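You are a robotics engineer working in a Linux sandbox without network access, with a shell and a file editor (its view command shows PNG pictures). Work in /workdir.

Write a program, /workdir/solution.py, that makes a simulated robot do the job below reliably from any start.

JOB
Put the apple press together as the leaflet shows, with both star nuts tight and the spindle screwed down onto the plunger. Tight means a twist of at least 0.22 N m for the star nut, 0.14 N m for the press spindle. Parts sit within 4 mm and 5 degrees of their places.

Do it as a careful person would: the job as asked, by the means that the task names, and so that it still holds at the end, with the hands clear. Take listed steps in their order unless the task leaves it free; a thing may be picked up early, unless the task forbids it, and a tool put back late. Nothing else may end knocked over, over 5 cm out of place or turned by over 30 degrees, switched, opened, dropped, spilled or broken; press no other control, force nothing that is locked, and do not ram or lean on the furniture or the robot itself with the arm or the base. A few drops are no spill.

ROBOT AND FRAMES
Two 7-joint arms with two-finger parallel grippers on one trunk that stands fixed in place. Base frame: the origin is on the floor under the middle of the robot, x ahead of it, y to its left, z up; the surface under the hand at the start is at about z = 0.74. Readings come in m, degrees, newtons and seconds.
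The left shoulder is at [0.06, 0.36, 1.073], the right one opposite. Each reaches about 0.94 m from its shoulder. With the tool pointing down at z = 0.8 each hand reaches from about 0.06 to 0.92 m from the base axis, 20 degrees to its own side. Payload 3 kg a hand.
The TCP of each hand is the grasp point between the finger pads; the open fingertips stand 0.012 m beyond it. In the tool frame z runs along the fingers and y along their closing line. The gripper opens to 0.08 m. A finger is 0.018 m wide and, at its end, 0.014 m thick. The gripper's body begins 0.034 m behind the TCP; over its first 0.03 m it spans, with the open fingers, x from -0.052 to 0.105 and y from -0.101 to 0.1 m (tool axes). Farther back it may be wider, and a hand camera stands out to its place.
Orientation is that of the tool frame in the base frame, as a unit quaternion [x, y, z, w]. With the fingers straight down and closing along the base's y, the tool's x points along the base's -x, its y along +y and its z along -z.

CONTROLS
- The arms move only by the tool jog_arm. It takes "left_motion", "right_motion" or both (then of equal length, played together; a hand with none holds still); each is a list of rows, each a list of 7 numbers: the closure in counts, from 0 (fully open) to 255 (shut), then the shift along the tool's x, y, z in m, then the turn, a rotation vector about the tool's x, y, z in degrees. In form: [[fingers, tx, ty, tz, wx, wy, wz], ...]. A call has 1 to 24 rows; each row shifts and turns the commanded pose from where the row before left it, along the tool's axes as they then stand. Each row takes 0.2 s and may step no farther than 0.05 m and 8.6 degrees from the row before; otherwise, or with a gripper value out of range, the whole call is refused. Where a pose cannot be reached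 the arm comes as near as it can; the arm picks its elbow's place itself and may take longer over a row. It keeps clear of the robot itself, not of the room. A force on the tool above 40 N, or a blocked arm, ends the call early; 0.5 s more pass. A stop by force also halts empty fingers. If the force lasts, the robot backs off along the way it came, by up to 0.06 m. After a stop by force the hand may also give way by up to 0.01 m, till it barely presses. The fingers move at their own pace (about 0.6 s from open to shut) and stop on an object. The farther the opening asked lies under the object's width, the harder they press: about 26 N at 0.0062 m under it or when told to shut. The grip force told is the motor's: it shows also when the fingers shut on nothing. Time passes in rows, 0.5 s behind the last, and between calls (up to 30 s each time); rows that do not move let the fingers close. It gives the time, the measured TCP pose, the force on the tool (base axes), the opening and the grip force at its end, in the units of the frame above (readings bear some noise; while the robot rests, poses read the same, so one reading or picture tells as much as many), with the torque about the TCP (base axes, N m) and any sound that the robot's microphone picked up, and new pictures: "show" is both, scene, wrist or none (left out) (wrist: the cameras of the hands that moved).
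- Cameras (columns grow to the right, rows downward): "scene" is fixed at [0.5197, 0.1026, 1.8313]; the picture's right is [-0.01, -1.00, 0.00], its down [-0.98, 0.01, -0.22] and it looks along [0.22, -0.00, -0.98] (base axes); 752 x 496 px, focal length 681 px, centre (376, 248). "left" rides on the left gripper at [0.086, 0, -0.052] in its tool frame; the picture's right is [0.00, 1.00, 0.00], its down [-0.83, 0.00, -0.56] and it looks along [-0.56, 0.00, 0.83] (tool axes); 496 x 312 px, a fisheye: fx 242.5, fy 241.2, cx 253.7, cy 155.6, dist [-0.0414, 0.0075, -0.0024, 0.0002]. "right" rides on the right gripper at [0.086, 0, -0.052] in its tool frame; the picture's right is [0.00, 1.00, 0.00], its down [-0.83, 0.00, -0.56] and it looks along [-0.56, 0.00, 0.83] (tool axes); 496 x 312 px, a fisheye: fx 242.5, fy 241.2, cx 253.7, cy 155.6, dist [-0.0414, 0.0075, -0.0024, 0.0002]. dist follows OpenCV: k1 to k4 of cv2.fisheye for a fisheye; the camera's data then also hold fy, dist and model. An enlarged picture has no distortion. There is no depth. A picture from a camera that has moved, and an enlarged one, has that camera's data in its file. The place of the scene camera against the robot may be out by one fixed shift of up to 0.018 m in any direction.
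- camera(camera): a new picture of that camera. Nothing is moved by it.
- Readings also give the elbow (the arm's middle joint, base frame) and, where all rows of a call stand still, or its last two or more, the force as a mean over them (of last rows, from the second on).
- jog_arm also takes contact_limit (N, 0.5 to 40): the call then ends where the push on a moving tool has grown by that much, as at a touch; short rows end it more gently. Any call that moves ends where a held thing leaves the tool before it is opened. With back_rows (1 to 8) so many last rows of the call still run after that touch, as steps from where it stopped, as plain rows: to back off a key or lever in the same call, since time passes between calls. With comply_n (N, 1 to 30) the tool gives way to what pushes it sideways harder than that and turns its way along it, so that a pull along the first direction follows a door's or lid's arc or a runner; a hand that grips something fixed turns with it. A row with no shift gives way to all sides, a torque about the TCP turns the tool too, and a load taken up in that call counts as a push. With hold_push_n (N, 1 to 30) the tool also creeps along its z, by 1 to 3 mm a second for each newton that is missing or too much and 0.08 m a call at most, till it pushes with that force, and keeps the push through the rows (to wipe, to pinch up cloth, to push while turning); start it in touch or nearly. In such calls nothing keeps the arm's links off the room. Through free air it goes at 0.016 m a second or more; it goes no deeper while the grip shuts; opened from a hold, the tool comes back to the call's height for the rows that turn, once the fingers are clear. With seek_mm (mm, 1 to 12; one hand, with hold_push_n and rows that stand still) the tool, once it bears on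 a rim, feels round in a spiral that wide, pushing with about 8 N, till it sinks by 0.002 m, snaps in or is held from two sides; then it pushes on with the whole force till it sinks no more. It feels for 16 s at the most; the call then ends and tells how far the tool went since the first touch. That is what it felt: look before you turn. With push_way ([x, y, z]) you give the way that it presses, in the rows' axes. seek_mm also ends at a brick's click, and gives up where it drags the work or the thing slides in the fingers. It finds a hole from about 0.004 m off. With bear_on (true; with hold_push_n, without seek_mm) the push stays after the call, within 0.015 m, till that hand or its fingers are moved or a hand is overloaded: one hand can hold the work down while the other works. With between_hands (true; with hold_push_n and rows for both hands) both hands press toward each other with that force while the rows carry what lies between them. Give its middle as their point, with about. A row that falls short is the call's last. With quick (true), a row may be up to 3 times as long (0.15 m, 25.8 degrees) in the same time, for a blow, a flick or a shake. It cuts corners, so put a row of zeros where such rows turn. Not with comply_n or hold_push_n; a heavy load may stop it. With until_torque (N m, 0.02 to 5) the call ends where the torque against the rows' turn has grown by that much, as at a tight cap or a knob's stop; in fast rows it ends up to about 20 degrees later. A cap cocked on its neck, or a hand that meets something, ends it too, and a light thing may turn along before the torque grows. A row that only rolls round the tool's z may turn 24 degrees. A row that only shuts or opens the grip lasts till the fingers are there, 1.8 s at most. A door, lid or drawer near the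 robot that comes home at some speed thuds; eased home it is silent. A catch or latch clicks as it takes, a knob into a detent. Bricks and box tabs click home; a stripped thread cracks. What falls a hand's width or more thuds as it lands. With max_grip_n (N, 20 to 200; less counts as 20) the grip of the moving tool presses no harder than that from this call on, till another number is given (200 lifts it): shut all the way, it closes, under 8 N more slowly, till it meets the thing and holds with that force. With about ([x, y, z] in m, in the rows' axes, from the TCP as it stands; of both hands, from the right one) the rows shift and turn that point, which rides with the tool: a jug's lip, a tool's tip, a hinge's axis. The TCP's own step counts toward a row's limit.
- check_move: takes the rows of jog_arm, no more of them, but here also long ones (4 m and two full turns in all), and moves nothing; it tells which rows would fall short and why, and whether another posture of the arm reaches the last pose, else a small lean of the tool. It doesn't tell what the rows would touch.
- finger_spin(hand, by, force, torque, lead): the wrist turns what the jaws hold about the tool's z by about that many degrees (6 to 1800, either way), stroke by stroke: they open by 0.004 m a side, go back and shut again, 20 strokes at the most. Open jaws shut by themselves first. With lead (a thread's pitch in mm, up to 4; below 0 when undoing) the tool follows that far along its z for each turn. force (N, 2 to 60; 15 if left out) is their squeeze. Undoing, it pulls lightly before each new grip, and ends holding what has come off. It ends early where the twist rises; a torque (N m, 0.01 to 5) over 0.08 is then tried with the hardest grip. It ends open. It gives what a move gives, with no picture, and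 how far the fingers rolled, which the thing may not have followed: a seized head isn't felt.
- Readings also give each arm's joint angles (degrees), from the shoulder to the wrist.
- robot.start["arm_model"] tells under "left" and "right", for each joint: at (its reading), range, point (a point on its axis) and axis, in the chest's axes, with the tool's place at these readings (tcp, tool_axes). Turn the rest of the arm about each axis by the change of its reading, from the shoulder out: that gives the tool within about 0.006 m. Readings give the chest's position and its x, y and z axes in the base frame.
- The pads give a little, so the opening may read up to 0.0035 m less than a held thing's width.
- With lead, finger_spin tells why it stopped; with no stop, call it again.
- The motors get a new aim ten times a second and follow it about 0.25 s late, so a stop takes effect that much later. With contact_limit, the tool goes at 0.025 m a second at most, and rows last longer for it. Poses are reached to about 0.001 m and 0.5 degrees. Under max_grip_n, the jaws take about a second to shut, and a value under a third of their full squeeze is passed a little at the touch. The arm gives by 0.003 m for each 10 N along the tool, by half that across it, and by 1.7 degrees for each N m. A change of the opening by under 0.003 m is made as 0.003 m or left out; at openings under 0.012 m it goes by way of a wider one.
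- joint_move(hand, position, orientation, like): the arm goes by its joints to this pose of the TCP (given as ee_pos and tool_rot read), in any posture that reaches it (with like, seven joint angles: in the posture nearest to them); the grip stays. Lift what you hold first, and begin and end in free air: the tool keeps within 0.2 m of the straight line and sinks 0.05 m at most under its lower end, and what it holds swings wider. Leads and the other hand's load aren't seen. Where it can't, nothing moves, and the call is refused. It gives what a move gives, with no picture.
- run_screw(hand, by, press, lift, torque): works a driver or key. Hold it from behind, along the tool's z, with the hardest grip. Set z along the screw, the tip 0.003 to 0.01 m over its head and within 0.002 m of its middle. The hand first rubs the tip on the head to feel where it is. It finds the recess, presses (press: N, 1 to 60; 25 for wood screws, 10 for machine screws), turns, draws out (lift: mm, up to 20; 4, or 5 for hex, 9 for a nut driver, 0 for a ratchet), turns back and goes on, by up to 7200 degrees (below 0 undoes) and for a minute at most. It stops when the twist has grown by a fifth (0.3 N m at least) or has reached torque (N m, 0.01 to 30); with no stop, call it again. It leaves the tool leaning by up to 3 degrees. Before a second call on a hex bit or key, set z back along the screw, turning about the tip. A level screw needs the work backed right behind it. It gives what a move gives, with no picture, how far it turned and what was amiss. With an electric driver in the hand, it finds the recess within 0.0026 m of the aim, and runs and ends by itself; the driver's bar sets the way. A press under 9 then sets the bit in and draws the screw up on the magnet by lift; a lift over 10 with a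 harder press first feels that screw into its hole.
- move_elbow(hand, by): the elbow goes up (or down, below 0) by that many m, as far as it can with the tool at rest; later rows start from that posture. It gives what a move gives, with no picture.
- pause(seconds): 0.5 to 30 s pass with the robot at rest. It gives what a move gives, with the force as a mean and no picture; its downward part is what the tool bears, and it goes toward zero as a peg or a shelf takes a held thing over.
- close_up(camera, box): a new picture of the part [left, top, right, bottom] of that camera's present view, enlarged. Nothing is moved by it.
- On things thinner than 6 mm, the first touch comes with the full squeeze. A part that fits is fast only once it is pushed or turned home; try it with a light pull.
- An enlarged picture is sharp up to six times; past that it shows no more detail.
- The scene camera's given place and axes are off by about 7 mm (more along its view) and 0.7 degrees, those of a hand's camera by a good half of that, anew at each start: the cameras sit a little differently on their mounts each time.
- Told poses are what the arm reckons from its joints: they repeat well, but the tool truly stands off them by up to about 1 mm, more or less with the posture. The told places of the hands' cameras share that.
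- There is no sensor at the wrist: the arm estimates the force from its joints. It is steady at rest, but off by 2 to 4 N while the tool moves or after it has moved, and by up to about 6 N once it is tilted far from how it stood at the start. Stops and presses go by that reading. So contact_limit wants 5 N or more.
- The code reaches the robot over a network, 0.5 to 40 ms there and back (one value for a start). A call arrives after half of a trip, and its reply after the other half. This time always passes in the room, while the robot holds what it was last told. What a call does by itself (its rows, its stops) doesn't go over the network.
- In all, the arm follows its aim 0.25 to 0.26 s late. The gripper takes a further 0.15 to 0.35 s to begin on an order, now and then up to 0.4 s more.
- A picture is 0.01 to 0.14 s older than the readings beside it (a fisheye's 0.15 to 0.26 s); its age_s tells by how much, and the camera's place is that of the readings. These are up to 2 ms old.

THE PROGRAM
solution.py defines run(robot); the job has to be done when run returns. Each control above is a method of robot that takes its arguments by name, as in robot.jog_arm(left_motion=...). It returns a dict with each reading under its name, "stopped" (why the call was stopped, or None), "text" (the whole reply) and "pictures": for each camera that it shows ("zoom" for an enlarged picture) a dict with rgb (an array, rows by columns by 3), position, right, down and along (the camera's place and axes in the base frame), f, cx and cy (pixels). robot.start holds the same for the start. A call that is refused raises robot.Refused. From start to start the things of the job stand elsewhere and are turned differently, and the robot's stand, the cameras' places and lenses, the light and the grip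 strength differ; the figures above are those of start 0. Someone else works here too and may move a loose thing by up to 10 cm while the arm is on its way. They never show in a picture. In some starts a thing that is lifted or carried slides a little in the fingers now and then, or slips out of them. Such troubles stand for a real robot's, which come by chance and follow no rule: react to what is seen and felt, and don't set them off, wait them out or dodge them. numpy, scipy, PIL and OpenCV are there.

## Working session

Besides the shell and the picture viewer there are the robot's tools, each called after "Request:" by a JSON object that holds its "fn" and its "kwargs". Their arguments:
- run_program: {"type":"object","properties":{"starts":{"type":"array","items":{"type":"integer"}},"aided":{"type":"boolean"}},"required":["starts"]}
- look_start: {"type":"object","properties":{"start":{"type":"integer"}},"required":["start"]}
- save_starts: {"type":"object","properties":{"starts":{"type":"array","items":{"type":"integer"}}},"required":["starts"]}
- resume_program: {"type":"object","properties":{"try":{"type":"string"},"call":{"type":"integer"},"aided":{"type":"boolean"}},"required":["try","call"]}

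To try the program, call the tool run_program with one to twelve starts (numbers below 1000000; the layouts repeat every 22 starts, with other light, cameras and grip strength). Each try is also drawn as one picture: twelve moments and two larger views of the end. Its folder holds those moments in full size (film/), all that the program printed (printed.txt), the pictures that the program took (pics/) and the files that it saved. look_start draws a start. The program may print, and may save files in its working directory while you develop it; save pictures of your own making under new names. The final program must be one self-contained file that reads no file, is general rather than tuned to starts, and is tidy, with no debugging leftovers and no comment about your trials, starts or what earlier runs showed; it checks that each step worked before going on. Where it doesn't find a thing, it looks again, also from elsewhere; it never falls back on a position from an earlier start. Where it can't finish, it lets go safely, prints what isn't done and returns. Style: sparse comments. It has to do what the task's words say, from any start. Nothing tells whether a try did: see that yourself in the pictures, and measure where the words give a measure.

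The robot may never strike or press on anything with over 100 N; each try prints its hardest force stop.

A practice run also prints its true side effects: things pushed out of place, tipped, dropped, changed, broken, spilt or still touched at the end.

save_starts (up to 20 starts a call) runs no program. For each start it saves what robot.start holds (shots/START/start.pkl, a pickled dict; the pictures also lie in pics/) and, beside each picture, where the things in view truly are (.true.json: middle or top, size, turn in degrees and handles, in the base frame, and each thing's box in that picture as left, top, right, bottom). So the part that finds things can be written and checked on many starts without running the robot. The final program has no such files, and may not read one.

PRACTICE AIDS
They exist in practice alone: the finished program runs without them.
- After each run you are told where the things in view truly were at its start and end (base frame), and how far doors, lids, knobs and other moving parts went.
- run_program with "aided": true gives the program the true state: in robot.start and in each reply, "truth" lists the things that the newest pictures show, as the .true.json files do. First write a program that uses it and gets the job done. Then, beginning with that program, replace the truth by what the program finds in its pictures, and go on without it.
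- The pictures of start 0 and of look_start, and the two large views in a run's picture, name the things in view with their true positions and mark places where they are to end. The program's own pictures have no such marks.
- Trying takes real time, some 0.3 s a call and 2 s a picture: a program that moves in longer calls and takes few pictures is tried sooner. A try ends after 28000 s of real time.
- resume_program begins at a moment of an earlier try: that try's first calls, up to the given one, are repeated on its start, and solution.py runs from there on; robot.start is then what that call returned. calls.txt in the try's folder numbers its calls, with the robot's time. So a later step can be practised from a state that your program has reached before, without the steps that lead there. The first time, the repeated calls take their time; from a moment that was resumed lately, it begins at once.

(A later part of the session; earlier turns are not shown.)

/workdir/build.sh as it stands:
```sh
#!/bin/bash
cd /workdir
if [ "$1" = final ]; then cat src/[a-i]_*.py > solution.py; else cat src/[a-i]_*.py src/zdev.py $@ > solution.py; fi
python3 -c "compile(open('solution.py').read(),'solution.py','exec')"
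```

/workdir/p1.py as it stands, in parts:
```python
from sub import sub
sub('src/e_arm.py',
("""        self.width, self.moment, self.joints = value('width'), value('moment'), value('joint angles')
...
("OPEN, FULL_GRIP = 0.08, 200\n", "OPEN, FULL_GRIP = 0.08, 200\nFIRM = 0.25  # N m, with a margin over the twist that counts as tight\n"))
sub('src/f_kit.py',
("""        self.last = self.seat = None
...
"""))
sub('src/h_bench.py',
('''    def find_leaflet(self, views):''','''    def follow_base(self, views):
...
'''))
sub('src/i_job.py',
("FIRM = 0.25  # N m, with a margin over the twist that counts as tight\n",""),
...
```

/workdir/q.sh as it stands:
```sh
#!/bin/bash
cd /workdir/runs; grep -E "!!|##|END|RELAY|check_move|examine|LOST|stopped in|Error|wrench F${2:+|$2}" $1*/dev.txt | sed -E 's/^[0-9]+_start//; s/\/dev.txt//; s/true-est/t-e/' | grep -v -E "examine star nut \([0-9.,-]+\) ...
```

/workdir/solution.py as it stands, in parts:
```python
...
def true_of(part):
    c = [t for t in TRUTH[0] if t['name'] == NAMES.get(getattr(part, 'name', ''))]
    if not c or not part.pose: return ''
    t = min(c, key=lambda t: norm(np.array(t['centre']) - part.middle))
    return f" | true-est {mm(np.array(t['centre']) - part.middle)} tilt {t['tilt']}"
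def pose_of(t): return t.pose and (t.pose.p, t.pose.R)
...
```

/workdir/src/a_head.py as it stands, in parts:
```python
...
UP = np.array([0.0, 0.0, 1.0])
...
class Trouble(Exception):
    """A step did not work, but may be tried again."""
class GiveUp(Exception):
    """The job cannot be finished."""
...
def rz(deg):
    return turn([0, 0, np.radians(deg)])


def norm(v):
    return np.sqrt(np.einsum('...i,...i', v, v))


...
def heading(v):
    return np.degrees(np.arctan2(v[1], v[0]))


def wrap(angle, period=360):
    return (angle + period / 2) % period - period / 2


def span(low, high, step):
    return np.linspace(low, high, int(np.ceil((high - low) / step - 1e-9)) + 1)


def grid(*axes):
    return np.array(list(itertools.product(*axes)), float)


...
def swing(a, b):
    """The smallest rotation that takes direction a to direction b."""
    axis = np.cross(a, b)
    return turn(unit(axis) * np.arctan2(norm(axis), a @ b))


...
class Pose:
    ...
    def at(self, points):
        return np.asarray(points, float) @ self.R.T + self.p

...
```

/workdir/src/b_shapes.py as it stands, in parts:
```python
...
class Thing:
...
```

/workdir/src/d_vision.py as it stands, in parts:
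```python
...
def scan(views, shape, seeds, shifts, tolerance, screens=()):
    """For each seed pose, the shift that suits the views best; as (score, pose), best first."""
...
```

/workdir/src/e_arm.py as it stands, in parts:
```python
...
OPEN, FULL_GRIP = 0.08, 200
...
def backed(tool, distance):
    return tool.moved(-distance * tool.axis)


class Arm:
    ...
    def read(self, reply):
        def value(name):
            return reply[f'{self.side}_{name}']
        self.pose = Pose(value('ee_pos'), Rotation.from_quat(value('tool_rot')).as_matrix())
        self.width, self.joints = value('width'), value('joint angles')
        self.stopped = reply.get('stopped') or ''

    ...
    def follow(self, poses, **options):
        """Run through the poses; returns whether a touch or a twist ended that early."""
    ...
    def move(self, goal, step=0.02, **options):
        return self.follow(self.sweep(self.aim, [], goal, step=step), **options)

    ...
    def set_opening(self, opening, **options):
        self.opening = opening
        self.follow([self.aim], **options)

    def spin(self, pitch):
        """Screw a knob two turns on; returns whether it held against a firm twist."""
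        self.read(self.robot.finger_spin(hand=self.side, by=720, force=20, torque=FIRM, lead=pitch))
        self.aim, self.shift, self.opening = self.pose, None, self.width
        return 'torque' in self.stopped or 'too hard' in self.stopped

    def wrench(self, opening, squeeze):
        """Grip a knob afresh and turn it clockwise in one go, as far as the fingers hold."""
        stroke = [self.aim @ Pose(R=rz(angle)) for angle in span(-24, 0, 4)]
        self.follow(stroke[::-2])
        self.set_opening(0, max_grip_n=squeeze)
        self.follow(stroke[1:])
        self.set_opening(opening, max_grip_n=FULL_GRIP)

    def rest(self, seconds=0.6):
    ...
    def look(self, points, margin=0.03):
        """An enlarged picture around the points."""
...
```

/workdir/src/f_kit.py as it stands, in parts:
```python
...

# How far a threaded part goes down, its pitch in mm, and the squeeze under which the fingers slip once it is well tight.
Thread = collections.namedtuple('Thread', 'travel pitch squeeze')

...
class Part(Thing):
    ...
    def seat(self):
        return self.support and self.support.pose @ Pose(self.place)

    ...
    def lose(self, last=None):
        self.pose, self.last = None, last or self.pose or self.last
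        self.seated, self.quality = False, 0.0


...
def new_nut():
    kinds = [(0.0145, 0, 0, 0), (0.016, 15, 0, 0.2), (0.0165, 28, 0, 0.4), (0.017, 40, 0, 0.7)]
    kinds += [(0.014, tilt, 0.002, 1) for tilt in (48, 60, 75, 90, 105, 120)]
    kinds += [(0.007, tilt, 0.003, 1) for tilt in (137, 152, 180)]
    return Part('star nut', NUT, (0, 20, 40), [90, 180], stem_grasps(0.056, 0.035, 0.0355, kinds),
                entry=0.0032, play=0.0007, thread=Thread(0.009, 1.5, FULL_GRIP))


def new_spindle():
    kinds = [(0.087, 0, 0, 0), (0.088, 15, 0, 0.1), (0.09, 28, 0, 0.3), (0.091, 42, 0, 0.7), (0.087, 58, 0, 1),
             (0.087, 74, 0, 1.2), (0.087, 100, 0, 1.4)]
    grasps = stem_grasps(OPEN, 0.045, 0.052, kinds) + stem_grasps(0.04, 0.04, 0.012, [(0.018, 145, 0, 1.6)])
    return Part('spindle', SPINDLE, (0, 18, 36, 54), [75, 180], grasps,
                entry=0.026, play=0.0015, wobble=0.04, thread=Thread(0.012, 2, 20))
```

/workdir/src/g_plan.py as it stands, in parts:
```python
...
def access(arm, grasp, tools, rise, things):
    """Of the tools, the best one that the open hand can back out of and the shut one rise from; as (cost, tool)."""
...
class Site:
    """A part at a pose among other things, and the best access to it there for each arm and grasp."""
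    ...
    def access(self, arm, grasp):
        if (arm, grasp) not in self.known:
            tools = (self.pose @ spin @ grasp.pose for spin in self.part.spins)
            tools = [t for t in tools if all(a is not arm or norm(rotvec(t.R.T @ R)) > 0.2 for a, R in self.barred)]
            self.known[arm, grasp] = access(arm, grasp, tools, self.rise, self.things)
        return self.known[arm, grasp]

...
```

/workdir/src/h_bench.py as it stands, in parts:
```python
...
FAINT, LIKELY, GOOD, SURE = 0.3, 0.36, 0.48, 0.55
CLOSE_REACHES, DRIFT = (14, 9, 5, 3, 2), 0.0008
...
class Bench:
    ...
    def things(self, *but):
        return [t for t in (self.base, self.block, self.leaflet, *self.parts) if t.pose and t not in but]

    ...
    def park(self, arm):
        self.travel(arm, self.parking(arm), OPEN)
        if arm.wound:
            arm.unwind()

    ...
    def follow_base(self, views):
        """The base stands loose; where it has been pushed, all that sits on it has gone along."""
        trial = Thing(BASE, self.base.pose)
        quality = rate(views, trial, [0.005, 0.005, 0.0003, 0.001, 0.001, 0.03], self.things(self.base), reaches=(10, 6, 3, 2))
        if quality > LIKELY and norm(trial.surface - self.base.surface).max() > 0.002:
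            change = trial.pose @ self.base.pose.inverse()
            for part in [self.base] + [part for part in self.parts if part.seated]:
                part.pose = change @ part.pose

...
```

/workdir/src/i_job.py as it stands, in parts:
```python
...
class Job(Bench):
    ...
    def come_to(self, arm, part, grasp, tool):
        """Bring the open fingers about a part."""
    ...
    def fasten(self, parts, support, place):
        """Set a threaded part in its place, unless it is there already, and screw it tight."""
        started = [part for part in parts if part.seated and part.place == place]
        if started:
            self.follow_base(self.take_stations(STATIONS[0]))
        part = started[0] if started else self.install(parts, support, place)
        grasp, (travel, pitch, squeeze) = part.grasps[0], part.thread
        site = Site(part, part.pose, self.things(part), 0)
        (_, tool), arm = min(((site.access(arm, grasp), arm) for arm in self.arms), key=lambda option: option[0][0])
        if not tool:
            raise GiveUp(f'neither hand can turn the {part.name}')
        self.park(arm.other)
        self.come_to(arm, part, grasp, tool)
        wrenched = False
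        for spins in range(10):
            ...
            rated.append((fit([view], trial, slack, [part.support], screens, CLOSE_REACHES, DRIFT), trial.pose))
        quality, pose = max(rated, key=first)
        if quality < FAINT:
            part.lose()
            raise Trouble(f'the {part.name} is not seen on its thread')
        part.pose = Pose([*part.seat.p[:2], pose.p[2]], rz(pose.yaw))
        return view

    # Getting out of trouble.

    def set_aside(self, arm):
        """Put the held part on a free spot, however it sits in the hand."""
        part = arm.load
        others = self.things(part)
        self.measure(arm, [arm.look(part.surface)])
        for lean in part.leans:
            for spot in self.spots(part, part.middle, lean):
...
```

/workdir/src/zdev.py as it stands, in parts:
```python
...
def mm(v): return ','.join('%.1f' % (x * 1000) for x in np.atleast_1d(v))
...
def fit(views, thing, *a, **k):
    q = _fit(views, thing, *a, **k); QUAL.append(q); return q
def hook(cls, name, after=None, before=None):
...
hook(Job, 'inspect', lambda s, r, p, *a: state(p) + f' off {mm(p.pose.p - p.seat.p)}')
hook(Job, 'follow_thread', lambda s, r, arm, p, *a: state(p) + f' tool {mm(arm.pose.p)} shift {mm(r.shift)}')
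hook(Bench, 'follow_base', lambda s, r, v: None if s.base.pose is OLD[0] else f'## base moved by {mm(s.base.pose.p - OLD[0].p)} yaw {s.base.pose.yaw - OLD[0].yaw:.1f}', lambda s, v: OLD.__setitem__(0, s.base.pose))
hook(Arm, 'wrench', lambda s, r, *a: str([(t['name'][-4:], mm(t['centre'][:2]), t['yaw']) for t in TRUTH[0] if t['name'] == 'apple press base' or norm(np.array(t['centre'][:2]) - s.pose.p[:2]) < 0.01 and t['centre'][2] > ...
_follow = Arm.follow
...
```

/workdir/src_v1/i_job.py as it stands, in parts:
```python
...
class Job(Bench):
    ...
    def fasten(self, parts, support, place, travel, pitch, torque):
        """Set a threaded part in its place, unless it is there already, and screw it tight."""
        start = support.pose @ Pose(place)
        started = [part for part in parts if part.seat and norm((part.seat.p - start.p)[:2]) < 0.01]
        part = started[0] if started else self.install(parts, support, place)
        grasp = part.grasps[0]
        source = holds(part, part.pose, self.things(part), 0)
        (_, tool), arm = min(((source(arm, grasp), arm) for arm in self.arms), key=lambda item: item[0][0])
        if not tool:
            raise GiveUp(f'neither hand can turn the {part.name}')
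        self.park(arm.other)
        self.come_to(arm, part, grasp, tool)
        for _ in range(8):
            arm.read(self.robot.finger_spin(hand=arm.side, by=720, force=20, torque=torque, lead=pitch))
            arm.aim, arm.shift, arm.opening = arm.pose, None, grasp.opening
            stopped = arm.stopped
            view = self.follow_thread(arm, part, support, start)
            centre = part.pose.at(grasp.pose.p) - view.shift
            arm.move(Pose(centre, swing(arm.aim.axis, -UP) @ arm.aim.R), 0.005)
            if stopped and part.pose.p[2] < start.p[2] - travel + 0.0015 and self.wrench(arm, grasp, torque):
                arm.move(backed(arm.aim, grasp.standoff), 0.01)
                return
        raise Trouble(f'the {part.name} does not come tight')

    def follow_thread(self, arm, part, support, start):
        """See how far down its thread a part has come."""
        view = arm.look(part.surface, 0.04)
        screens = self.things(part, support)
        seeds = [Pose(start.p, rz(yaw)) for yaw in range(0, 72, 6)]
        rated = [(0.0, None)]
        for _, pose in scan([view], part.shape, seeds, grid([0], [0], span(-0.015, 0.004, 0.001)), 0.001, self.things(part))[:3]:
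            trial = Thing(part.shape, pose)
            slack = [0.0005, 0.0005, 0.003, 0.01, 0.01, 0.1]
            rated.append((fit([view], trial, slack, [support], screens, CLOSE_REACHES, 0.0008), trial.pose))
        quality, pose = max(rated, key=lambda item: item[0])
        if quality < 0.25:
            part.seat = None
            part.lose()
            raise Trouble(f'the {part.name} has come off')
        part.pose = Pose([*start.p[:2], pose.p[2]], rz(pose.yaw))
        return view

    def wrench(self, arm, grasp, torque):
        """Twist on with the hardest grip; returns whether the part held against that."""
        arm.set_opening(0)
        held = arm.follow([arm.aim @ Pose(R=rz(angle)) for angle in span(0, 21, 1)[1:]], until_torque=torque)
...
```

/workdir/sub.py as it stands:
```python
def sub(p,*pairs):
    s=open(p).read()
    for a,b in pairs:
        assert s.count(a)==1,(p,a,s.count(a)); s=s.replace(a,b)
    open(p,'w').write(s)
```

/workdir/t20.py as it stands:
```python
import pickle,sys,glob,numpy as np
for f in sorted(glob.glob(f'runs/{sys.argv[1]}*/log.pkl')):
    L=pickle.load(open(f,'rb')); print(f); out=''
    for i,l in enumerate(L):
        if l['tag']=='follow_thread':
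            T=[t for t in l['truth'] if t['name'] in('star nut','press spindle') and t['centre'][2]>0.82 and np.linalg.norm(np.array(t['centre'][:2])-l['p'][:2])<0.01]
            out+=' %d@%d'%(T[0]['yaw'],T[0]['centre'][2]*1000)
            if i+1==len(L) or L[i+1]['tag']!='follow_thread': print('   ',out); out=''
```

```bash
cd /workdir && cat > p2.py <<'EOF'
from sub import sub
sub('src/e_arm.py',
('''    def wrench(self, opening, squeeze):
        """Grip a knob afresh and turn it clockwise in one go, as far as the fingers hold."""
        stroke = [self.aim @ Pose(R=rz(angle)) for angle in span(-24, 0, 4)]
        self.follow(stroke[::-2])
        self.set_opening(0, max_grip_n=squeeze)
        self.follow(stroke[1:])
        self.set_opening(opening, max_grip_n=FULL_GRIP)
''','''    def wrench(self, back, angle, squeeze):
        """Roll back about a knob, grip it and turn it clockwise in one go, as far as the fingers hold."""
        opening = self.opening
        self.follow([self.aim @ Pose(R=rz(-a)) for a in span(0, back, 8)])
        self.set_opening(0, max_grip_n=squeeze)
        self.follow([self.aim @ Pose(R=rz(a)) for a in span(0, angle, 4)])
        self.set_opening(opening, max_grip_n=FULL_GRIP)
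'''))
sub('src/f_kit.py',
('''# How far a threaded part goes down, its pitch in mm, and the squeeze under which the fingers slip once it is well tight.
Thread = collections.namedtuple('Thread', 'travel pitch squeeze')''',
'''# How far a threaded part goes down, its pitch in mm, the angle between its lobes,
# how many degrees it is nipped up once it is firm, and the squeeze for that.
Thread = collections.namedtuple('Thread', 'travel pitch sector nip squeeze')'''),
("Thread(0.009, 1.5, FULL_GRIP)","Thread(0.009, 1.5, 60, 18, FULL_GRIP)"),
("Thread(0.012, 2, 20)","Thread(0.012, 2, 72, 0, 20)"))
sub('src/h_bench.py',("norm(trial.surface - self.base.surface).max() > 0.002:","norm(trial.surface - self.base.surface).max() > 0.0028:"))
s=open('src/i_job.py').read()
a=s.index("        grasp, (travel, pitch, squeeze) = part.grasps[0], part.thread"); b=s.index("    # Getting out of trouble.")
s=s[:a]+'''        grasp = part.grasps[0]
        site = Site(part, part.pose, self.things(part), 0)
        (_, tool), arm = min(((site.access(arm, grasp), arm) for arm in self.arms), key=lambda option: option[0][0])
        if not tool:
            raise GiveUp(f'neither hand can turn the {part.name}')
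        self.park(arm.other)
        self.come_to(arm, part, grasp, tool)
        for spins in range(8):
            firm = arm.spin(part.thread.pitch)
            depth = self.follow_thread(arm, part)
            if firm and depth > part.thread.travel - 0.0015:
                self.nip_up(arm, part)
                arm.move(backed(arm.aim, grasp.standoff), 0.01)
                return
            if spins and depth < 0.002:
                part.lose()
                raise Trouble(f'the {part.name} does not take its thread')
        raise Trouble(f'the {part.name} does not come tight')

    def follow_thread(self, arm, part):
        """See how a part stands on its thread and centre the open fingers on it; returns how far down it has come."""
        if norm((arm.pose.p - part.pose.p)[:2]) > 0.008:
            raise Trouble(f'the fingers have come off the {part.name}')
        view = arm.look(part.surface, 0.04)
        screens = self.things(part, part.support)
        seeds = [Pose(part.seat.p, rz(yaw)) for yaw in range(0, part.thread.sector, 6)]
        rated = [(0.0, None)]
        for _, pose in scan([view], part.shape, seeds, grid([0], [0], span(-0.015, 0.004, 0.001)), 0.001, self.things(part))[:3]:
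            trial = Thing(part.shape, pose)
            slack = [0.0005, 0.0005, 0.003, 0.01, 0.01, 0.1]
            rated.append((fit([view], trial, slack, [part.support], screens, CLOSE_REACHES, DRIFT), trial.pose))
        quality, pose = max(rated, key=first)
        if quality < FAINT:
            part.lose()
            raise Trouble(f'the {part.name} is not seen on its thread')
        part.pose = Pose([*part.seat.p[:2], pose.p[2]], rz(pose.yaw))
        arm.opening = part.grasps[0].opening
        arm.move(Pose(part.pose.at(part.grasps[0].pose.p) - view.shift, swing(arm.aim.axis, -UP) @ arm.aim.R), 0.005)
        return part.seat.p[2] - part.pose.p[2]

    def nip_up(self, arm, part):
        """Turn a firm knob a little further, with the pads across its lobes, unless they keep slipping."""
        _, _, sector, left, squeeze = part.thread
        for _ in range(3):
            before = part.pose.yaw
            arm.wrench((before + sector / 2 - heading(arm.aim.R[:, 1])) % sector, np.clip(left + 6, 12, 24), squeeze)
            self.follow_thread(arm, part)
            left -= wrap(before - part.pose.yaw, sector)
            if left < 3:
                break

'''+s[b:]
open('src/i_job.py','w').write(s)
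sub('src/zdev.py',("f' tool {mm(arm.pose.p)} shift {mm(r.shift)}'","f' yaw {p.pose.yaw:.1f} tool {mm(arm.pose.p)}'"),
("hook(Arm, 'wrench', lambda s, r, *a: str(","hook(Arm, 'wrench', lambda s, r, *a: str(np.round(a)) + str("))
EOF
python3 p2.py && ./build.sh && echo ok
```

```text
ok
```

Request:
{"fn": "run_program", "kwargs": {"starts": [48,55,56,57,58,59,60,61], "aided": true}}

```text
start 48: the program ran to its end; ended at 1369 s after 698 calls; force stops 0; side effects: none; picture: runs/044_start48/film.png
truly, at the start (base frame, m): juice dish middle [0.64, 0.338, 0.755], turned -87.0 degrees; slatted cage middle [0.816, 0.489, 0.782], turned -121.0 degrees; press plunger middle [0.827, 0.315, 0.798], turned -89.0 degrees; spacer tube middle [0.793, -0.113, 0.851], turned -69.0 degrees; spacer tube middle [0.817, -0.173, 0.851], turned -69.0 degrees; cross beam middle [0.596, -0.08, 0.755], turned -77.0 degrees; star nut middle [0.699, -0.071, 0.751], turned -66.0 degrees; star nut middle [0.686, -0.171, 0.751], turned -88.0 degrees; press spindle middle [0.848, -0.252, 0.792], turned -69.0 degrees; apple press base middle [0.77, 0.11, 0.832], turned -90.0 degrees; peg block middle [0.821, -0.183, 0.78], turned -69.0 degrees
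truly, at the end (base frame, m): juice dish middle [0.77, 0.11, 0.772], turned -127.0 degrees; slatted cage middle [0.77, 0.11, 0.803], turned -138.0 degrees; press plunger middle [0.77, 0.11, 0.824], turned -58.0 degrees; spacer tube middle [0.769, 0.212, 0.823], turned -8.0 degrees; spacer tube middle [0.769, 0.007, 0.823], turned -60.0 degrees; cross beam middle [0.768, 0.109, 0.905], turned -90.0 degrees; star nut middle [0.77, 0.213, 0.923], turned -157.0 degrees; star nut middle [0.769, 0.007, 0.923], turned -85.0 degrees; press spindle middle [0.768, 0.109, 0.93], turned -38.0 degrees

start 55: the program ran to its end; ended at 1381 s after 688 calls; force stops 0; side effects: none; picture: runs/044_start55/film.png
truly, at the start (base frame, m): juice dish middle [0.66, 0.345, 0.755], turned -91.0 degrees; slatted cage middle [0.685, 0.524, 0.782], turned -64.0 degrees; press plunger middle [0.807, 0.384, 0.798], turned -89.0 degrees; spacer tube middle [0.802, -0.084, 0.851], turned -86.0 degrees; spacer tube middle [0.807, -0.149, 0.851], turned -86.0 degrees; cross beam middle [0.59, -0.186, 0.755], turned -103.0 degrees; star nut middle [0.679, -0.15, 0.751], turned -129.0 degrees; star nut middle [0.688, -0.237, 0.751], turned -68.0 degrees; press spindle middle [0.813, -0.234, 0.792], turned -86.0 degrees; peg block middle [0.808, -0.159, 0.78], turned -86.0 degrees; apple press base middle [0.77, 0.11, 0.832], turned -90.0 degrees
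truly, at the end (base frame, m): juice dish middle [0.77, 0.109, 0.772], turned -147.0 degrees; slatted cage middle [0.77, 0.11, 0.803], turned -94.0 degrees; press plunger middle [0.769, 0.109, 0.824], turned -105.0 degrees; spacer tube middle [0.77, 0.213, 0.823], turned -30.0 degrees; spacer tube middle [0.769, 0.006, 0.823], turned -77.0 degrees; cross beam middle [0.768, 0.109, 0.905], turned -90.0 degrees; star nut middle [0.769, 0.213, 0.923], turned -129.0 degrees; star nut middle [0.768, 0.007, 0.923], turned -69.0 degrees; press spindle middle [0.768, 0.109, 0.93], turned -82.0 degrees

start 56: the program ran to its end; ended at 1482 s after 737 calls; force stops 0; side effects: none; picture: runs/044_start56/film.png
truly, at the start (base frame, m): juice dish middle [0.626, 0.368, 0.755], turned -94.0 degrees; slatted cage middle [0.823, 0.508, 0.782], turned -92.0 degrees; press plunger middle [0.816, 0.304, 0.798], turned -97.0 degrees; spacer tube middle [0.792, -0.134, 0.851], turned -94.0 degrees; spacer tube middle [0.787, -0.199, 0.851], turned -94.0 degrees; cross beam middle [0.611, -0.16, 0.755], turned -75.0 degrees; star nut middle [0.708, -0.058, 0.751], turned -94.0 degrees; star nut middle [0.699, -0.178, 0.751], turned -100.0 degrees; press spindle middle [0.781, -0.284, 0.792], turned -94.0 degrees; apple press base middle [0.77, 0.11, 0.832], turned -90.0 degrees
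truly, at the end (base frame, m): juice dish middle [0.769, 0.109, 0.772], turned -154.0 degrees; slatted cage middle [0.771, 0.11, 0.803], turned -130.0 degrees; press plunger middle [0.77, 0.11, 0.824], turned -168.0 degrees; spacer tube middle [0.77, 0.213, 0.823], turned -46.0 degrees; spacer tube middle [0.77, 0.008, 0.823], turned -88.0 degrees; cross beam middle [0.77, 0.109, 0.905], turned -90.0 degrees; star nut middle [0.77, 0.213, 0.923], turned -100.0 degrees; star nut middle [0.77, 0.007, 0.923], turned -85.0 degrees; press spindle middle [0.77, 0.109, 0.93], turned -94.0 degrees
trouble: the plunger is not where it was

start 57: the program ran to its end; ended at 1409 s after 698 calls; force stops 0; side effects: none; picture: runs/044_start57/film.png
truly, at the start (base frame, m): juice dish middle [0.629, 0.349, 0.755], turned -95.0 degrees; slatted cage middle [0.795, 0.538, 0.782], turned -81.0 degrees; press plunger middle [0.802, 0.393, 0.798], turned -109.0 degrees; spacer tube middle [0.817, -0.148, 0.851], turned -79.0 degrees; spacer tube middle [0.83, -0.212, 0.851], turned -79.0 degrees; cross beam middle [0.576, -0.055, 0.755], turned -83.0 degrees; star nut middle [0.673, -0.053, 0.751], turned -84.0 degrees; star nut middle [0.727, -0.217, 0.751], turned -82.0 degrees; press spindle middle [0.846, -0.296, 0.792], turned -79.0 degrees; apple press base middle [0.77, 0.11, 0.832], turned -90.0 degrees; peg block middle [0.832, -0.222, 0.78], turned -79.0 degrees
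truly, at the end (base frame, m): juice dish middle [0.769, 0.11, 0.772], turned -141.0 degrees; slatted cage middle [0.769, 0.11, 0.803], turned -109.0 degrees; press plunger middle [0.769, 0.11, 0.824], turned -94.0 degrees; spacer tube middle [0.77, 0.007, 0.823], turned -60.0 degrees; spacer tube middle [0.769, 0.213, 0.823], turned -89.0 degrees; cross beam middle [0.769, 0.109, 0.905], turned -90.0 degrees; star nut middle [0.769, 0.213, 0.923], turned -86.0 degrees; star nut middle [0.77, 0.007, 0.923], turned -86.0 degrees; press spindle middle [0.769, 0.109, 0.93], turned -37.0 degrees

start 58: the program ran to its end; ended at 1429 s after 728 calls; force stops 0; side effects: none; picture: runs/044_start58/film.png
truly, at the start (base frame, m): juice dish middle [0.628, 0.358, 0.755], turned -93.0 degrees; slatted cage middle [0.807, 0.503, 0.782], turned -51.0 degrees; press plunger middle [0.796, 0.321, 0.798], turned -86.0 degrees; spacer tube middle [0.829, -0.117, 0.851], turned -101.0 degrees; spacer tube middle [0.817, -0.18, 0.851], turned -101.0 degrees; cross beam middle [0.613, -0.085, 0.755], turned -80.0 degrees; star nut middle [0.716, -0.066, 0.751], turned -118.0 degrees; star nut middle [0.707, -0.248, 0.751], turned -115.0 degrees; press spindle middle [0.802, -0.264, 0.792], turned -101.0 degrees; peg block middle [0.815, -0.19, 0.78], turned -101.0 degrees
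truly, at the end (base frame, m): juice dish middle [0.768, 0.11, 0.772], turned -139.0 degrees; slatted cage middle [0.768, 0.109, 0.803], turned -81.0 degrees; press plunger middle [0.768, 0.11, 0.824], turned -72.0 degrees; spacer tube middle [0.769, 0.213, 0.823], turned -128.0 degrees; spacer tube middle [0.768, 0.007, 0.823], turned -83.0 degrees; cross beam middle [0.768, 0.109, 0.905], turned -90.0 degrees; star nut middle [0.769, 0.213, 0.923], turned -54.0 degrees; star nut middle [0.768, 0.007, 0.923], turned -116.0 degrees; press spindle middle [0.768, 0.109, 0.93], turned -116.0 degrees
trouble: the spindle slipped out of the right hand

start 59: the program ran to its end; ended at 1421 s after 723 calls; force stops 0; side effects: none; picture: runs/044_start59/film.png
truly, at the start (base frame, m): juice dish middle [0.661, 0.332, 0.755], turned -90.0 degrees; slatted cage middle [0.83, 0.504, 0.782], turned -70.0 degrees; press plunger middle [0.838, 0.333, 0.798], turned -111.0 degrees; spacer tube middle [0.865, -0.102, 0.851], turned -111.0 degrees; spacer tube middle [0.842, -0.163, 0.851], turned -111.0 degrees; cross beam middle [0.631, -0.194, 0.755], turned -95.0 degrees; star nut middle [0.698, -0.141, 0.751], turned -104.0 degrees; star nut middle [0.707, -0.249, 0.751], turned -91.0 degrees; press spindle middle [0.813, -0.243, 0.792], turned -111.0 degrees; apple press base middle [0.77, 0.11, 0.832], turned -90.0 degrees; peg block middle [0.839, -0.173, 0.78], turned -111.0 degrees
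truly, at the end (base frame, m): juice dish middle [0.77, 0.11, 0.772], turned -134.0 degrees; slatted cage middle [0.769, 0.109, 0.803], turned 2.0 degrees; press plunger middle [0.77, 0.111, 0.824], turned 175.0 degrees; spacer tube middle [0.769, 0.007, 0.823], turned -105.0 degrees; spacer tube middle [0.77, 0.213, 0.823], turned -90.0 degrees; cross beam middle [0.769, 0.109, 0.905], turned -90.0 degrees; star nut middle [0.769, 0.213, 0.923], turned -101.0 degrees; star nut middle [0.769, 0.007, 0.923], turned -85.0 degrees; press spindle middle [0.769, 0.109, 0.93], turned -92.0 degrees
trouble: the cage is not where it was

start 60: the program ran to its end; ended at 1416 s after 730 calls; force stops 0; side effects: none; picture: runs/044_start60/film.png
truly, at the start (base frame, m): juice dish middle [0.628, 0.338, 0.755], turned -84.0 degrees; slatted cage middle [0.71, 0.537, 0.782], turned -71.0 degrees; press plunger middle [0.795, 0.302, 0.798], turned -101.0 degrees; spacer tube middle [0.821, -0.144, 0.851], turned -91.0 degrees; spacer tube middle [0.82, -0.209, 0.851], turned -91.0 degrees; cross beam middle [0.616, -0.151, 0.755], turned -92.0 degrees; star nut middle [0.75, -0.051, 0.751], turned -91.0 degrees; star nut middle [0.737, -0.118, 0.751], turned -87.0 degrees; press spindle middle [0.818, -0.294, 0.792], turned -91.0 degrees; apple press base middle [0.77, 0.11, 0.832], turned -90.0 degrees
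truly, at the end (base frame, m): juice dish middle [0.77, 0.11, 0.772], turned -124.0 degrees; slatted cage middle [0.77, 0.11, 0.803], turned -108.0 degrees; press plunger middle [0.77, 0.11, 0.824], turned -104.0 degrees; spacer tube middle [0.769, 0.212, 0.823], turned -128.0 degrees; spacer tube middle [0.77, 0.007, 0.823], turned -76.0 degrees; cross beam middle [0.77, 0.109, 0.905], turned -90.0 degrees; star nut middle [0.769, 0.007, 0.923], turned -173.0 degrees; star nut middle [0.77, 0.213, 0.923], turned -125.0 degrees; press spindle middle [0.77, 0.109, 0.93], turned -94.0 degrees

start 61: the program ran to its end; ended at 1374 s after 684 calls; force stops 0; side effects: none; picture: runs/044_start61/film.png
truly, at the start (base frame, m): juice dish middle [0.66, 0.35, 0.755], turned -90.0 degrees; slatted cage middle [0.81, 0.517, 0.782], turned -102.0 degrees; press plunger middle [0.847, 0.308, 0.798], turned -91.0 degrees; spacer tube middle [0.81, -0.084, 0.851], turned -71.0 degrees; spacer tube middle [0.831, -0.145, 0.851], turned -71.0 degrees; cross beam middle [0.587, -0.125, 0.755], turned -81.0 degrees; star nut middle [0.688, -0.14, 0.751], turned -96.0 degrees; star nut middle [0.706, -0.207, 0.751], turned -102.0 degrees; press spindle middle [0.858, -0.226, 0.792], turned -71.0 degrees; peg block middle [0.834, -0.155, 0.78], turned -71.0 degrees; apple press base middle [0.77, 0.11, 0.832], turned -90.0 degrees
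truly, at the end (base frame, m): juice dish middle [0.77, 0.11, 0.772], turned -146.0 degrees; slatted cage middle [0.769, 0.111, 0.803], turned -132.0 degrees; press plunger middle [0.769, 0.111, 0.824], turned -74.0 degrees; spacer tube middle [0.77, 0.213, 0.823], turned -14.0 degrees; spacer tube middle [0.769, 0.007, 0.823], turned -60.0 degrees; cross beam middle [0.769, 0.109, 0.905], turned -90.0 degrees; star nut middle [0.77, 0.213, 0.923], turned -115.0 degrees; star nut middle [0.77, 0.007, 0.923], turned -98.0 degrees; press spindle middle [0.769, 0.109, 0.93], turned -32.0 degrees
```

```bash
cd /workdir && ./q.sh 044 | grep -v END && python3 t20.py 044 | grep -v runs | sed -E 's/ +/ /g; s/-?[0-9]+@(926|934) //' | paste - - - ; grep -h -E "wrench" runs/044_start{48,55,56,57}/dev.txt | sed -E "s/.*wrench (\[[^]]*\]).*(nut|ndle)', '[0-9.,]+', (-?[0-9.]+).*/\1\3/" | tr '\n' ' '
```

```text
48: 155 refresh cross beam LOST q0.04 [0s c137 v30]
48: 170 examine cross beam (598.1,6.8,740.3) lean0.3 | t-e 0.0,0.1,-0.1 tilt 0  [12s c149 v32]
55: 113    check_move: watch left hand would fall short: row 4 (row 4: the arm would meet the other arm; short by 0.022 m and 0.0 degrees; another posture of the arm reaches the last pose)
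56: 204 !! spot_check: the plunger is not where it was q [0.08] call 204 view 42
56: 220 examine plunger (805.1,399.7,740.2) lean0.2 | t-e -1.9,-1.7,1.3 tilt 0  [7s c225 v48]
58: 729 follow_base ## base moved by -1.9,-0.5,-0.1 yaw -0.3 q0.72 [0s c608 v134]
58: 741    call 625 jog_arm ['stopped in row 5 (right hand): the held thing left the tool; the commanded pose is now the measured one']
58: 741 !! pick: the spindle slipped out of the right hand q [0.67, 0.63] call 625 view 136
58: 773 examine spindle (802.4,-267.6,744.2) lean9.1 | t-e 0.9,-0.1,0.7 tilt 9  [23s c649 v142]
59: 150 !! spot_check: the cage is not where it was q [0.2] call 151 view 31
59: 173 examine cage (755.7,447.6,740.1) lean0.1 | t-e -0.8,1.5,-0.1 tilt 0  [12s c172 v37]
 -135@929 -136@923 -152@923 -156@923 -157@923 -157@923	 -63@929 -63@923 -76@923 -85@923 -85@923 -85@923	 -39@937 -35@930 -38@930
 -105@929 -104@923 -121@923 -129@923 -129@923 -129@923	 -45@929 -46@923 -58@923 -67@923 -69@923 -69@923	 -78@937 -78@930 -79@930 -82@930
 -75@929 -75@923 -90@923 -99@923 -99@923 -100@923	 -61@929 -63@923 -77@923 -85@923 -85@923 -86@923	 -96@937 -91@930 -94@930
 -60@929 -61@923 -76@923 -85@923 -86@923 -86@923	 -60@929 -61@923 -75@923 -86@923 -86@923 -87@923	 -36@937 -35@930 -35@930 -37@930
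 -30@929 -31@923 -47@923 -53@923 -54@923 -54@923	 -89@929 -91@923 -108@923 -116@923 -116@923 -116@923	 -116@937 -112@930 -115@930 -116@930
 -76@929 -73@923 -91@923 -100@923 -100@923 -101@923	 -60@929 -62@923 -77@923 -85@923 -85@923 -86@923	 -93@937 -91@930 -92@930
 -104@929 -104@923 -118@923 -125@923 -125@923 -125@923	 -151@929 -152@923 -165@923 -173@923 -173@923 -173@923	 -95@937 -93@930 -94@930
 -89@929 -90@923 -107@923 -115@923 -115@923 -115@923	 -76@929 -77@923 -89@923 -98@923 -98@923 -99@923	 -33@937 -31@930 -32@930
[ 15.  24. 200.]-156.0 [ 19.  19. 200.]-157.0 [ 19.  19. 200.]-157.0 [ 44.  24. 200.]-85.0 [ 18.  18. 200.]-85.0 [ 17.  17. 200.]-85.0 [30. 12. 20.]-38.0 [ 17.  24. 200.]-129.0 [ 13.  13. 200.]-129.0 [ 13.  13. 200.]-129.0 [  3.  24. 200.]-67.0 [ 15.  15. 200.]-69.0 [ 13.  13. 200.]-69.0 [62. 12. 20.]-82.0 [ 44.  24. 200.]-99.0 [ 15.  15. 200.]-99.0 [ 15.  15. 200.]-100.0 [ 45.  24. 200.]-85.0 [ 16.  16. 200.]-85.0 [ 16.  16. 200.]-86.0  898    off aim wrench left -0.5,-0.2,0.1 [ 0.1 -0.1  1.5] n 4 c 728 [17.0, 44.0, 3.6, 68.1, -2.7, 68.0, -9.3] [] [41. 12. 20.]-94.0 [ 44.  24. 200.]-85.0 [ 14.  14. 200.]-86.0 [ 14.  14. 200.]-86.0 [ 45.  24. 200.]-86.0 [ 12.  12. 200.]-86.0 [ 12.  12. 200.]-87.0 [41. 12. 20.]-37.0 
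```

```bash
cd /workdir && grep -E "finger_spin|wrench|follow_thread" runs/044_start55/dev.txt | sed -E 's/true-est/t-e/; s/lean/l/' | cut -c1-170 | sed -n 5,12p; cat > src/x5.py <<'EOF'
import numpy as np
def nut(r): return [t['yaw'] for t in r.get('truth') or [] if t['name']=='star nut' and t['centre'][2]>0.9]
def run(robot):
    def jog(rows, **k): return robot.jog_arm(left_motion=rows, **k)
    O = 76
    def roll(c, a, step):
        n = max(1, int(np.ceil(abs(a) / step)))
        return jog([[c, 0, 0, 0, 0, 0, a / n]] * n + [[c, 0, 0, 0, 0, 0, 0]] * 2)
    r = roll(O, -BACK, 8)
    r = jog([[255, 0, 0, 0, 0, 0, 0]] * 3, max_grip_n=200)
    print('grip', r['left_width'], r['left_finger_force'], nut(r))
    for k in range(20):
        r = roll(255, 4, 4)
        print(4 * (k + 1), r['left_width'], r['left_moment'][2], nut(r), end=' | ')
    r = jog([[O, 0, 0, 0, 0, 0, 0]] * 3)
    print(nut(r))
BACK = 17
EOF
cp src/x5.py solution.py
```

```text
 488    call 468 finger_spin ['fingers rolled: 720.0']
 490 follow_thread star nut (769.7,212.7,910.9) l0.0 | t-e 0.3,0.3,1.3 tilt 0 yaw 46.0 tool 768.7,212.9,925.3 q0.65,0.64,0.64 [2s c471 v105]
 499    call 472 finger_spin ['fingers rolled: 16.0', 'stopped: the twist at the wrist rose to the torque asked for']
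 500 follow_thread star nut (769.7,212.7,911.0) l0.0 | t-e 0.3,0.3,1.2 tilt 0 yaw 32.2 tool 769.7,213.2,925.3 q0.55,0.54,0.61 [1s c475 v106]
 505 wrench [ 17.  24. 200.][(' nut', '770.0,213.0', -129.0), ('base', '770.0,110.0', -90.0)]  [4s c479 v106]
 506 follow_thread star nut (769.7,212.7,911.0) l0.0 | t-e 0.3,0.3,1.2 tilt 0 yaw 21.1 tool 768.9,213.1,925.5 q0.56,0.55,0.56 [1s c482 v107]
 510 wrench [ 13.  13. 200.][(' nut', '770.0,213.0', -129.0), ('base', '770.0,110.0', -90.0)]  [4s c486 v107]
 511 follow_thread star nut (769.7,212.7,911.0) l0.0 | t-e 0.3,0.3,1.2 tilt 0 yaw 21.5 tool 768.8,213.4,925.5 q0.55,0.55,0.54 [1s c489 v108]
```

Request:
{"fn": "resume_program", "kwargs": {"try": "044_start55", "call": 475, "aided": true}}

```text
start 55: the program ran to its end; ended at 808 s after 23 calls; force stops 0; side effects: none; picture: runs/045_start55/film.png
truly, at the start (base frame, m): juice dish middle [0.66, 0.345, 0.755], turned -91.0 degrees; slatted cage middle [0.685, 0.524, 0.782], turned -64.0 degrees; press plunger middle [0.807, 0.384, 0.798], turned -89.0 degrees; spacer tube middle [0.802, -0.084, 0.851], turned -86.0 degrees; spacer tube middle [0.807, -0.149, 0.851], turned -86.0 degrees; cross beam middle [0.59, -0.186, 0.755], turned -103.0 degrees; star nut middle [0.679, -0.15, 0.751], turned -129.0 degrees; star nut middle [0.688, -0.237, 0.751], turned -68.0 degrees; press spindle middle [0.813, -0.234, 0.792], turned -86.0 degrees; peg block middle [0.808, -0.159, 0.78], turned -86.0 degrees; apple press base middle [0.77, 0.11, 0.832], turned -90.0 degrees
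truly, at the end (base frame, m): juice dish middle [0.771, 0.11, 0.772], turned -146.0 degrees; slatted cage middle [0.771, 0.111, 0.803], turned -93.0 degrees; press plunger middle [0.77, 0.11, 0.824], turned -105.0 degrees; spacer tube middle [0.77, 0.213, 0.823], turned -30.0 degrees; spacer tube middle [0.77, 0.007, 0.823], turned -77.0 degrees; cross beam middle [0.769, 0.109, 0.905], turned -90.0 degrees; star nut middle [0.77, 0.213, 0.923], turned -138.0 degrees; star nut middle [0.688, -0.237, 0.751], turned -68.0 degrees; press spindle middle [0.813, -0.234, 0.792], turned -86.0 degrees; apple press base middle [0.77, 0.11, 0.832], turned -90.0 degrees; leaflet middle [1.0, 0.414, 0.873], turned -91.0 degrees; peg block middle [0.808, -0.159, 0.78], turned -86.0 degrees
grip 0.0356 35.5 [-121.0]
4 0.0356 0.23 [-124.0] | 8 0.0356 0.65 [-127.0] | 12 0.0356 0.42 [-128.0] | 16 0.0353 0.03 [-128.0] | 20 0.0349 0.15 [-128.0] | 24 0.0346 0.16 [-128.0] | 28 0.0346 0.36 [-130.0] | 32 0.0346 0.52 [-133.0] | 36 0.0346 0.73 [-137.0] | 40 0.0349 0.69 [-137.0] | 44 0.0353 0.51 [-137.0] | 48 0.0356 0.38 [-137.0] | 52 0.0356 0.22 [-137.0] | 56 0.0353 0.3 [-137.0] | 60 0.0349 0.1 [-137.0] | 64 0.0346 0.13 [-137.0] | 68 0.0346 0.74 [-138.0] | 72 0.0353 0.79 [-138.0] | 76 0.0353 0.2 [-138.0] | 80 0.0356 0.11 [-138.0] | [-138.0]
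```

```bash
cd /workdir && cat > p3.py <<'EOF'
from sub import sub
sub('src/f_kit.py',("Thread(0.009, 1.5, 60, 18, FULL_GRIP)","Thread(0.009, 1.5, 60, 14, FULL_GRIP)"))
sub('src/i_job.py',
('"""Turn a firm knob a little further, with the pads across its lobes, unless they keep slipping."""','"""Turn a firm knob a little further, with the pads on the flanks of its lobes, unless they keep slipping."""'),
("arm.wrench((before + sector / 2 - heading(arm.aim.R[:, 1])) % sector, np.clip(left + 6, 12, 24), squeeze)",
 "back = (before + sector / 4 - heading(arm.aim.R[:, 1])) % (sector / 2)\n            arm.wrench(back, np.clip(left + 6, 12, 24), squeeze)"))
EOF
python3 p3.py && ./build.sh && grep -E "##|END|!!" runs/039*/dev.txt | sed -E 's/runs.039_start//; s/.dev.txt//' | cut -c1-170
```

```text
18: 118 ## DROP cage at 16/42 from 644.7,370.9,827.8 w 0.0 -> [('644.0,415.0,782.0', 0)]
18: 118 !! travel: the cage slipped out of the left hand q [] call 156 view 33
18: 176 ## DROP plunger at 2/23 from 821.0,312.2,878.1 w 0.0 -> [('846.0,471.0,770.0', 105)]
18: 176 !! travel: the plunger slipped out of the left hand q [] call 254 view 53
18: 191 !! choose: no way to bring the plunger to its place q [] call 277 view 59
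18: 206 !! choose: no way to bring the plunger to its place q [] call 299 view 65
18: 220 !! choose: no way to bring the plunger to its place q [] call 318 view 71
18: 247 !! spot_check: the plunger is not where it was q [0.16] call 348 view 78
18: 303 !! choose: no way to bring the plunger to its place q [] call 383 view 86
18: 321 !! choose: no way to bring the plunger to its place q [] call 402 view 92
18: 338 !! choose: no way to bring the plunger to its place q [] call 423 view 98
18: 344 END undone ['plunger in the cage', 'spacer tube on its rod', 'spacer tube on its rod', 'cross beam on the tubes', 'star nut tight', 'star nut tight', 'spindle scr
19: 211 ## DROP spacer tube at 1/15 from 873.3,-119.8,870.1 w 0.0 -> [('897.0,-148.0,851.0', 0), ('770.0,213.0,823.0', 0)]
19: 211 !! travel: the spacer tube slipped out of the right hand q [] call 329 view 68
19: 276 ## DROP cross beam at 11/20 from 715.5,31.3,935.8 w 0.0 -> [('646.0,6.0,758.0', 90)]
19: 276 !! travel: the cross beam slipped out of the left hand q [] call 430 view 90
19: 419 !! survey: the cross beam was not found q [0.23, 0.14, 0.22, 0.14, 0.22, 0.21] call 474 view 106
19: 572 !! survey: the cross beam was not found q [0.22, 0.22, 0.19, 0.19, 0.26, 0.21] call 524 view 124
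19: 713 !! survey: the cross beam was not found q [0.29, 0.22, 0.16, 0.22, 0.15, 0.23] call 564 view 140
19: 865 !! survey: the cross beam was not found q [0.22, 0.21, 0.18, 0.25, 0.21, 0.15] call 608 view 156
19:1032 !! survey: the cross beam was not found q [0.22, 0.29, 0.22, 0.17, 0.2, 0.22] call 658 view 174
19:1196 !! survey: the cross beam was not found q [0.19, 0.22, 0.22, 0.19, 0.25, 0.21] call 708 view 192
19:1363 !! survey: the cross beam was not found q [0.19, 0.23, 0.24, 0.21, 0.19, 0.3] call 764 view 210
19:1373 END undone ['cross beam on the tubes', 'star nut tight', 'star nut tight', 'spindle screwed down'] calls 769 views 211 robot time 1584.4
20:  88 ## DROP juice dish at 13/27 from 646.2,109.2,799.7 w 0.0 -> [('642.0,119.0,766.0', 8)]
20:  88 !! travel: the juice dish slipped out of the left hand q [] call 112 view 22
20: 143 ## DROP cage at 10/22 from 647.8,109.4,828.5 w 0.0 -> [('638.0,112.0,804.0', 29)]
20: 143 !! travel: the cage slipped out of the left hand q [] call 212 view 42
20: 208 ## DROP plunger at 10/27 from 646.3,129.8,825.7 w 0.0 -> [('611.0,154.0,798.0', 0)]
20: 208 !! travel: the plunger slipped out of the left hand q [] call 305 view 62
20: 328 ## DROP spacer tube at 1/14 from 830.6,-119.0,864.5 w 0.0 -> [('770.0,213.0,823.0', 0), ('830.0,-133.0,851.0', 0)]
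20: 328 !! travel: the spacer tube slipped out of the right hand q [] call 477 view 98
20: 340 !! travel: the right hand was stopped on its way q [] call 493 view 102
20: 410 ## DROP cross beam at 3/21 from 641.9,-108.1,832.4 w 0.0 -> [('631.0,-127.0,755.0', 0)]
20: 410 !! travel: the cross beam slipped out of the left hand q [] call 583 view 120
20: 636 ## DROP star nut at 3/16 from 749.1,-138.8,857.2 w 0.0 -> [('769.0,213.0,923.0', 0), ('743.0,-168.0,751.0', 0)]
20: 636 !! travel: the star nut slipped out of the right hand q [] call 784 view 161
20: 850 ## DROP spindle at 1/26 from 896.6,-259.8,899.9 w 0.0 -> [('1030.0,-226.0,788.0', 180)]
20: 850 !! travel: the spindle slipped out of the right hand q [] call 917 view 187
20: 868 !! choose: no way to bring the spindle to its place q [] call 937 view 193
20: 885 !! choose: no way to bring the spindle to its place q [] call 958 view 199
20: 902 !! choose: no way to bring the spindle to its place q [] call 979 view 205
20: 917 !! choose: no way to bring the spindle to its place q [] call 1000 view 211
20: 933 !! choose: no way to bring the spindle to its place q [] call 1021 view 217
20: 948 !! choose: no way to bring the spindle to its place q [] call 1042 view 223
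20: 963 !! choose: no way to bring the spindle to its place q [] call 1063 view 229
20: 969 END undone ['spindle screwed down'] calls 1070 views 230 robot time 1737.8
21:  82 ## DROP juice dish at 8/27 from 648.0,185.8,799.6 w 0.0 -> [('646.0,228.0,766.0', 9)]
21:  82 !! travel: the juice dish slipped out of the left hand q [] call 104 view 22
21: 134 ## DROP cage at 10/21 from 666.3,108.6,827.8 w 0.0 -> [('646.0,108.0,805.0', 31)]
21: 134 !! travel: the cage slipped out of the left hand q [] call 202 view 42
21: 195 ## DROP plunger at 12/22 from 787.4,148.4,963.5 w 0.0 -> [('866.0,-22.0,770.0', 105)]
21: 195 !! travel: the plunger slipped out of the left hand q [] call 293 view 62
21: 244 !! choose: no way to bring the plunger to its place q [] call 323 view 70
21: 268 !! choose: no way to bring the plunger to its place q [] call 344 view 76
21: 295 !! choose: no way to bring the plunger to its place q [] call 365 view 82
21: 322 !! choose: no way to bring the plunger to its place q [] call 386 view 88
21: 347 !! choose: no way to bring the plunger to its place q [] call 407 view 94
21: 368 !! choose: no way to bring the plunger to its place q [] call 432 view 100
21: 390 !! choose: no way to bring the plunger to its place q [] call 455 view 106
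21: 396 END undone ['plunger in the cage', 'spacer tube on its rod', 'spacer tube on its rod', 'cross beam on the tubes', 'star nut tight', 'star nut tight', 'spindle scr
```

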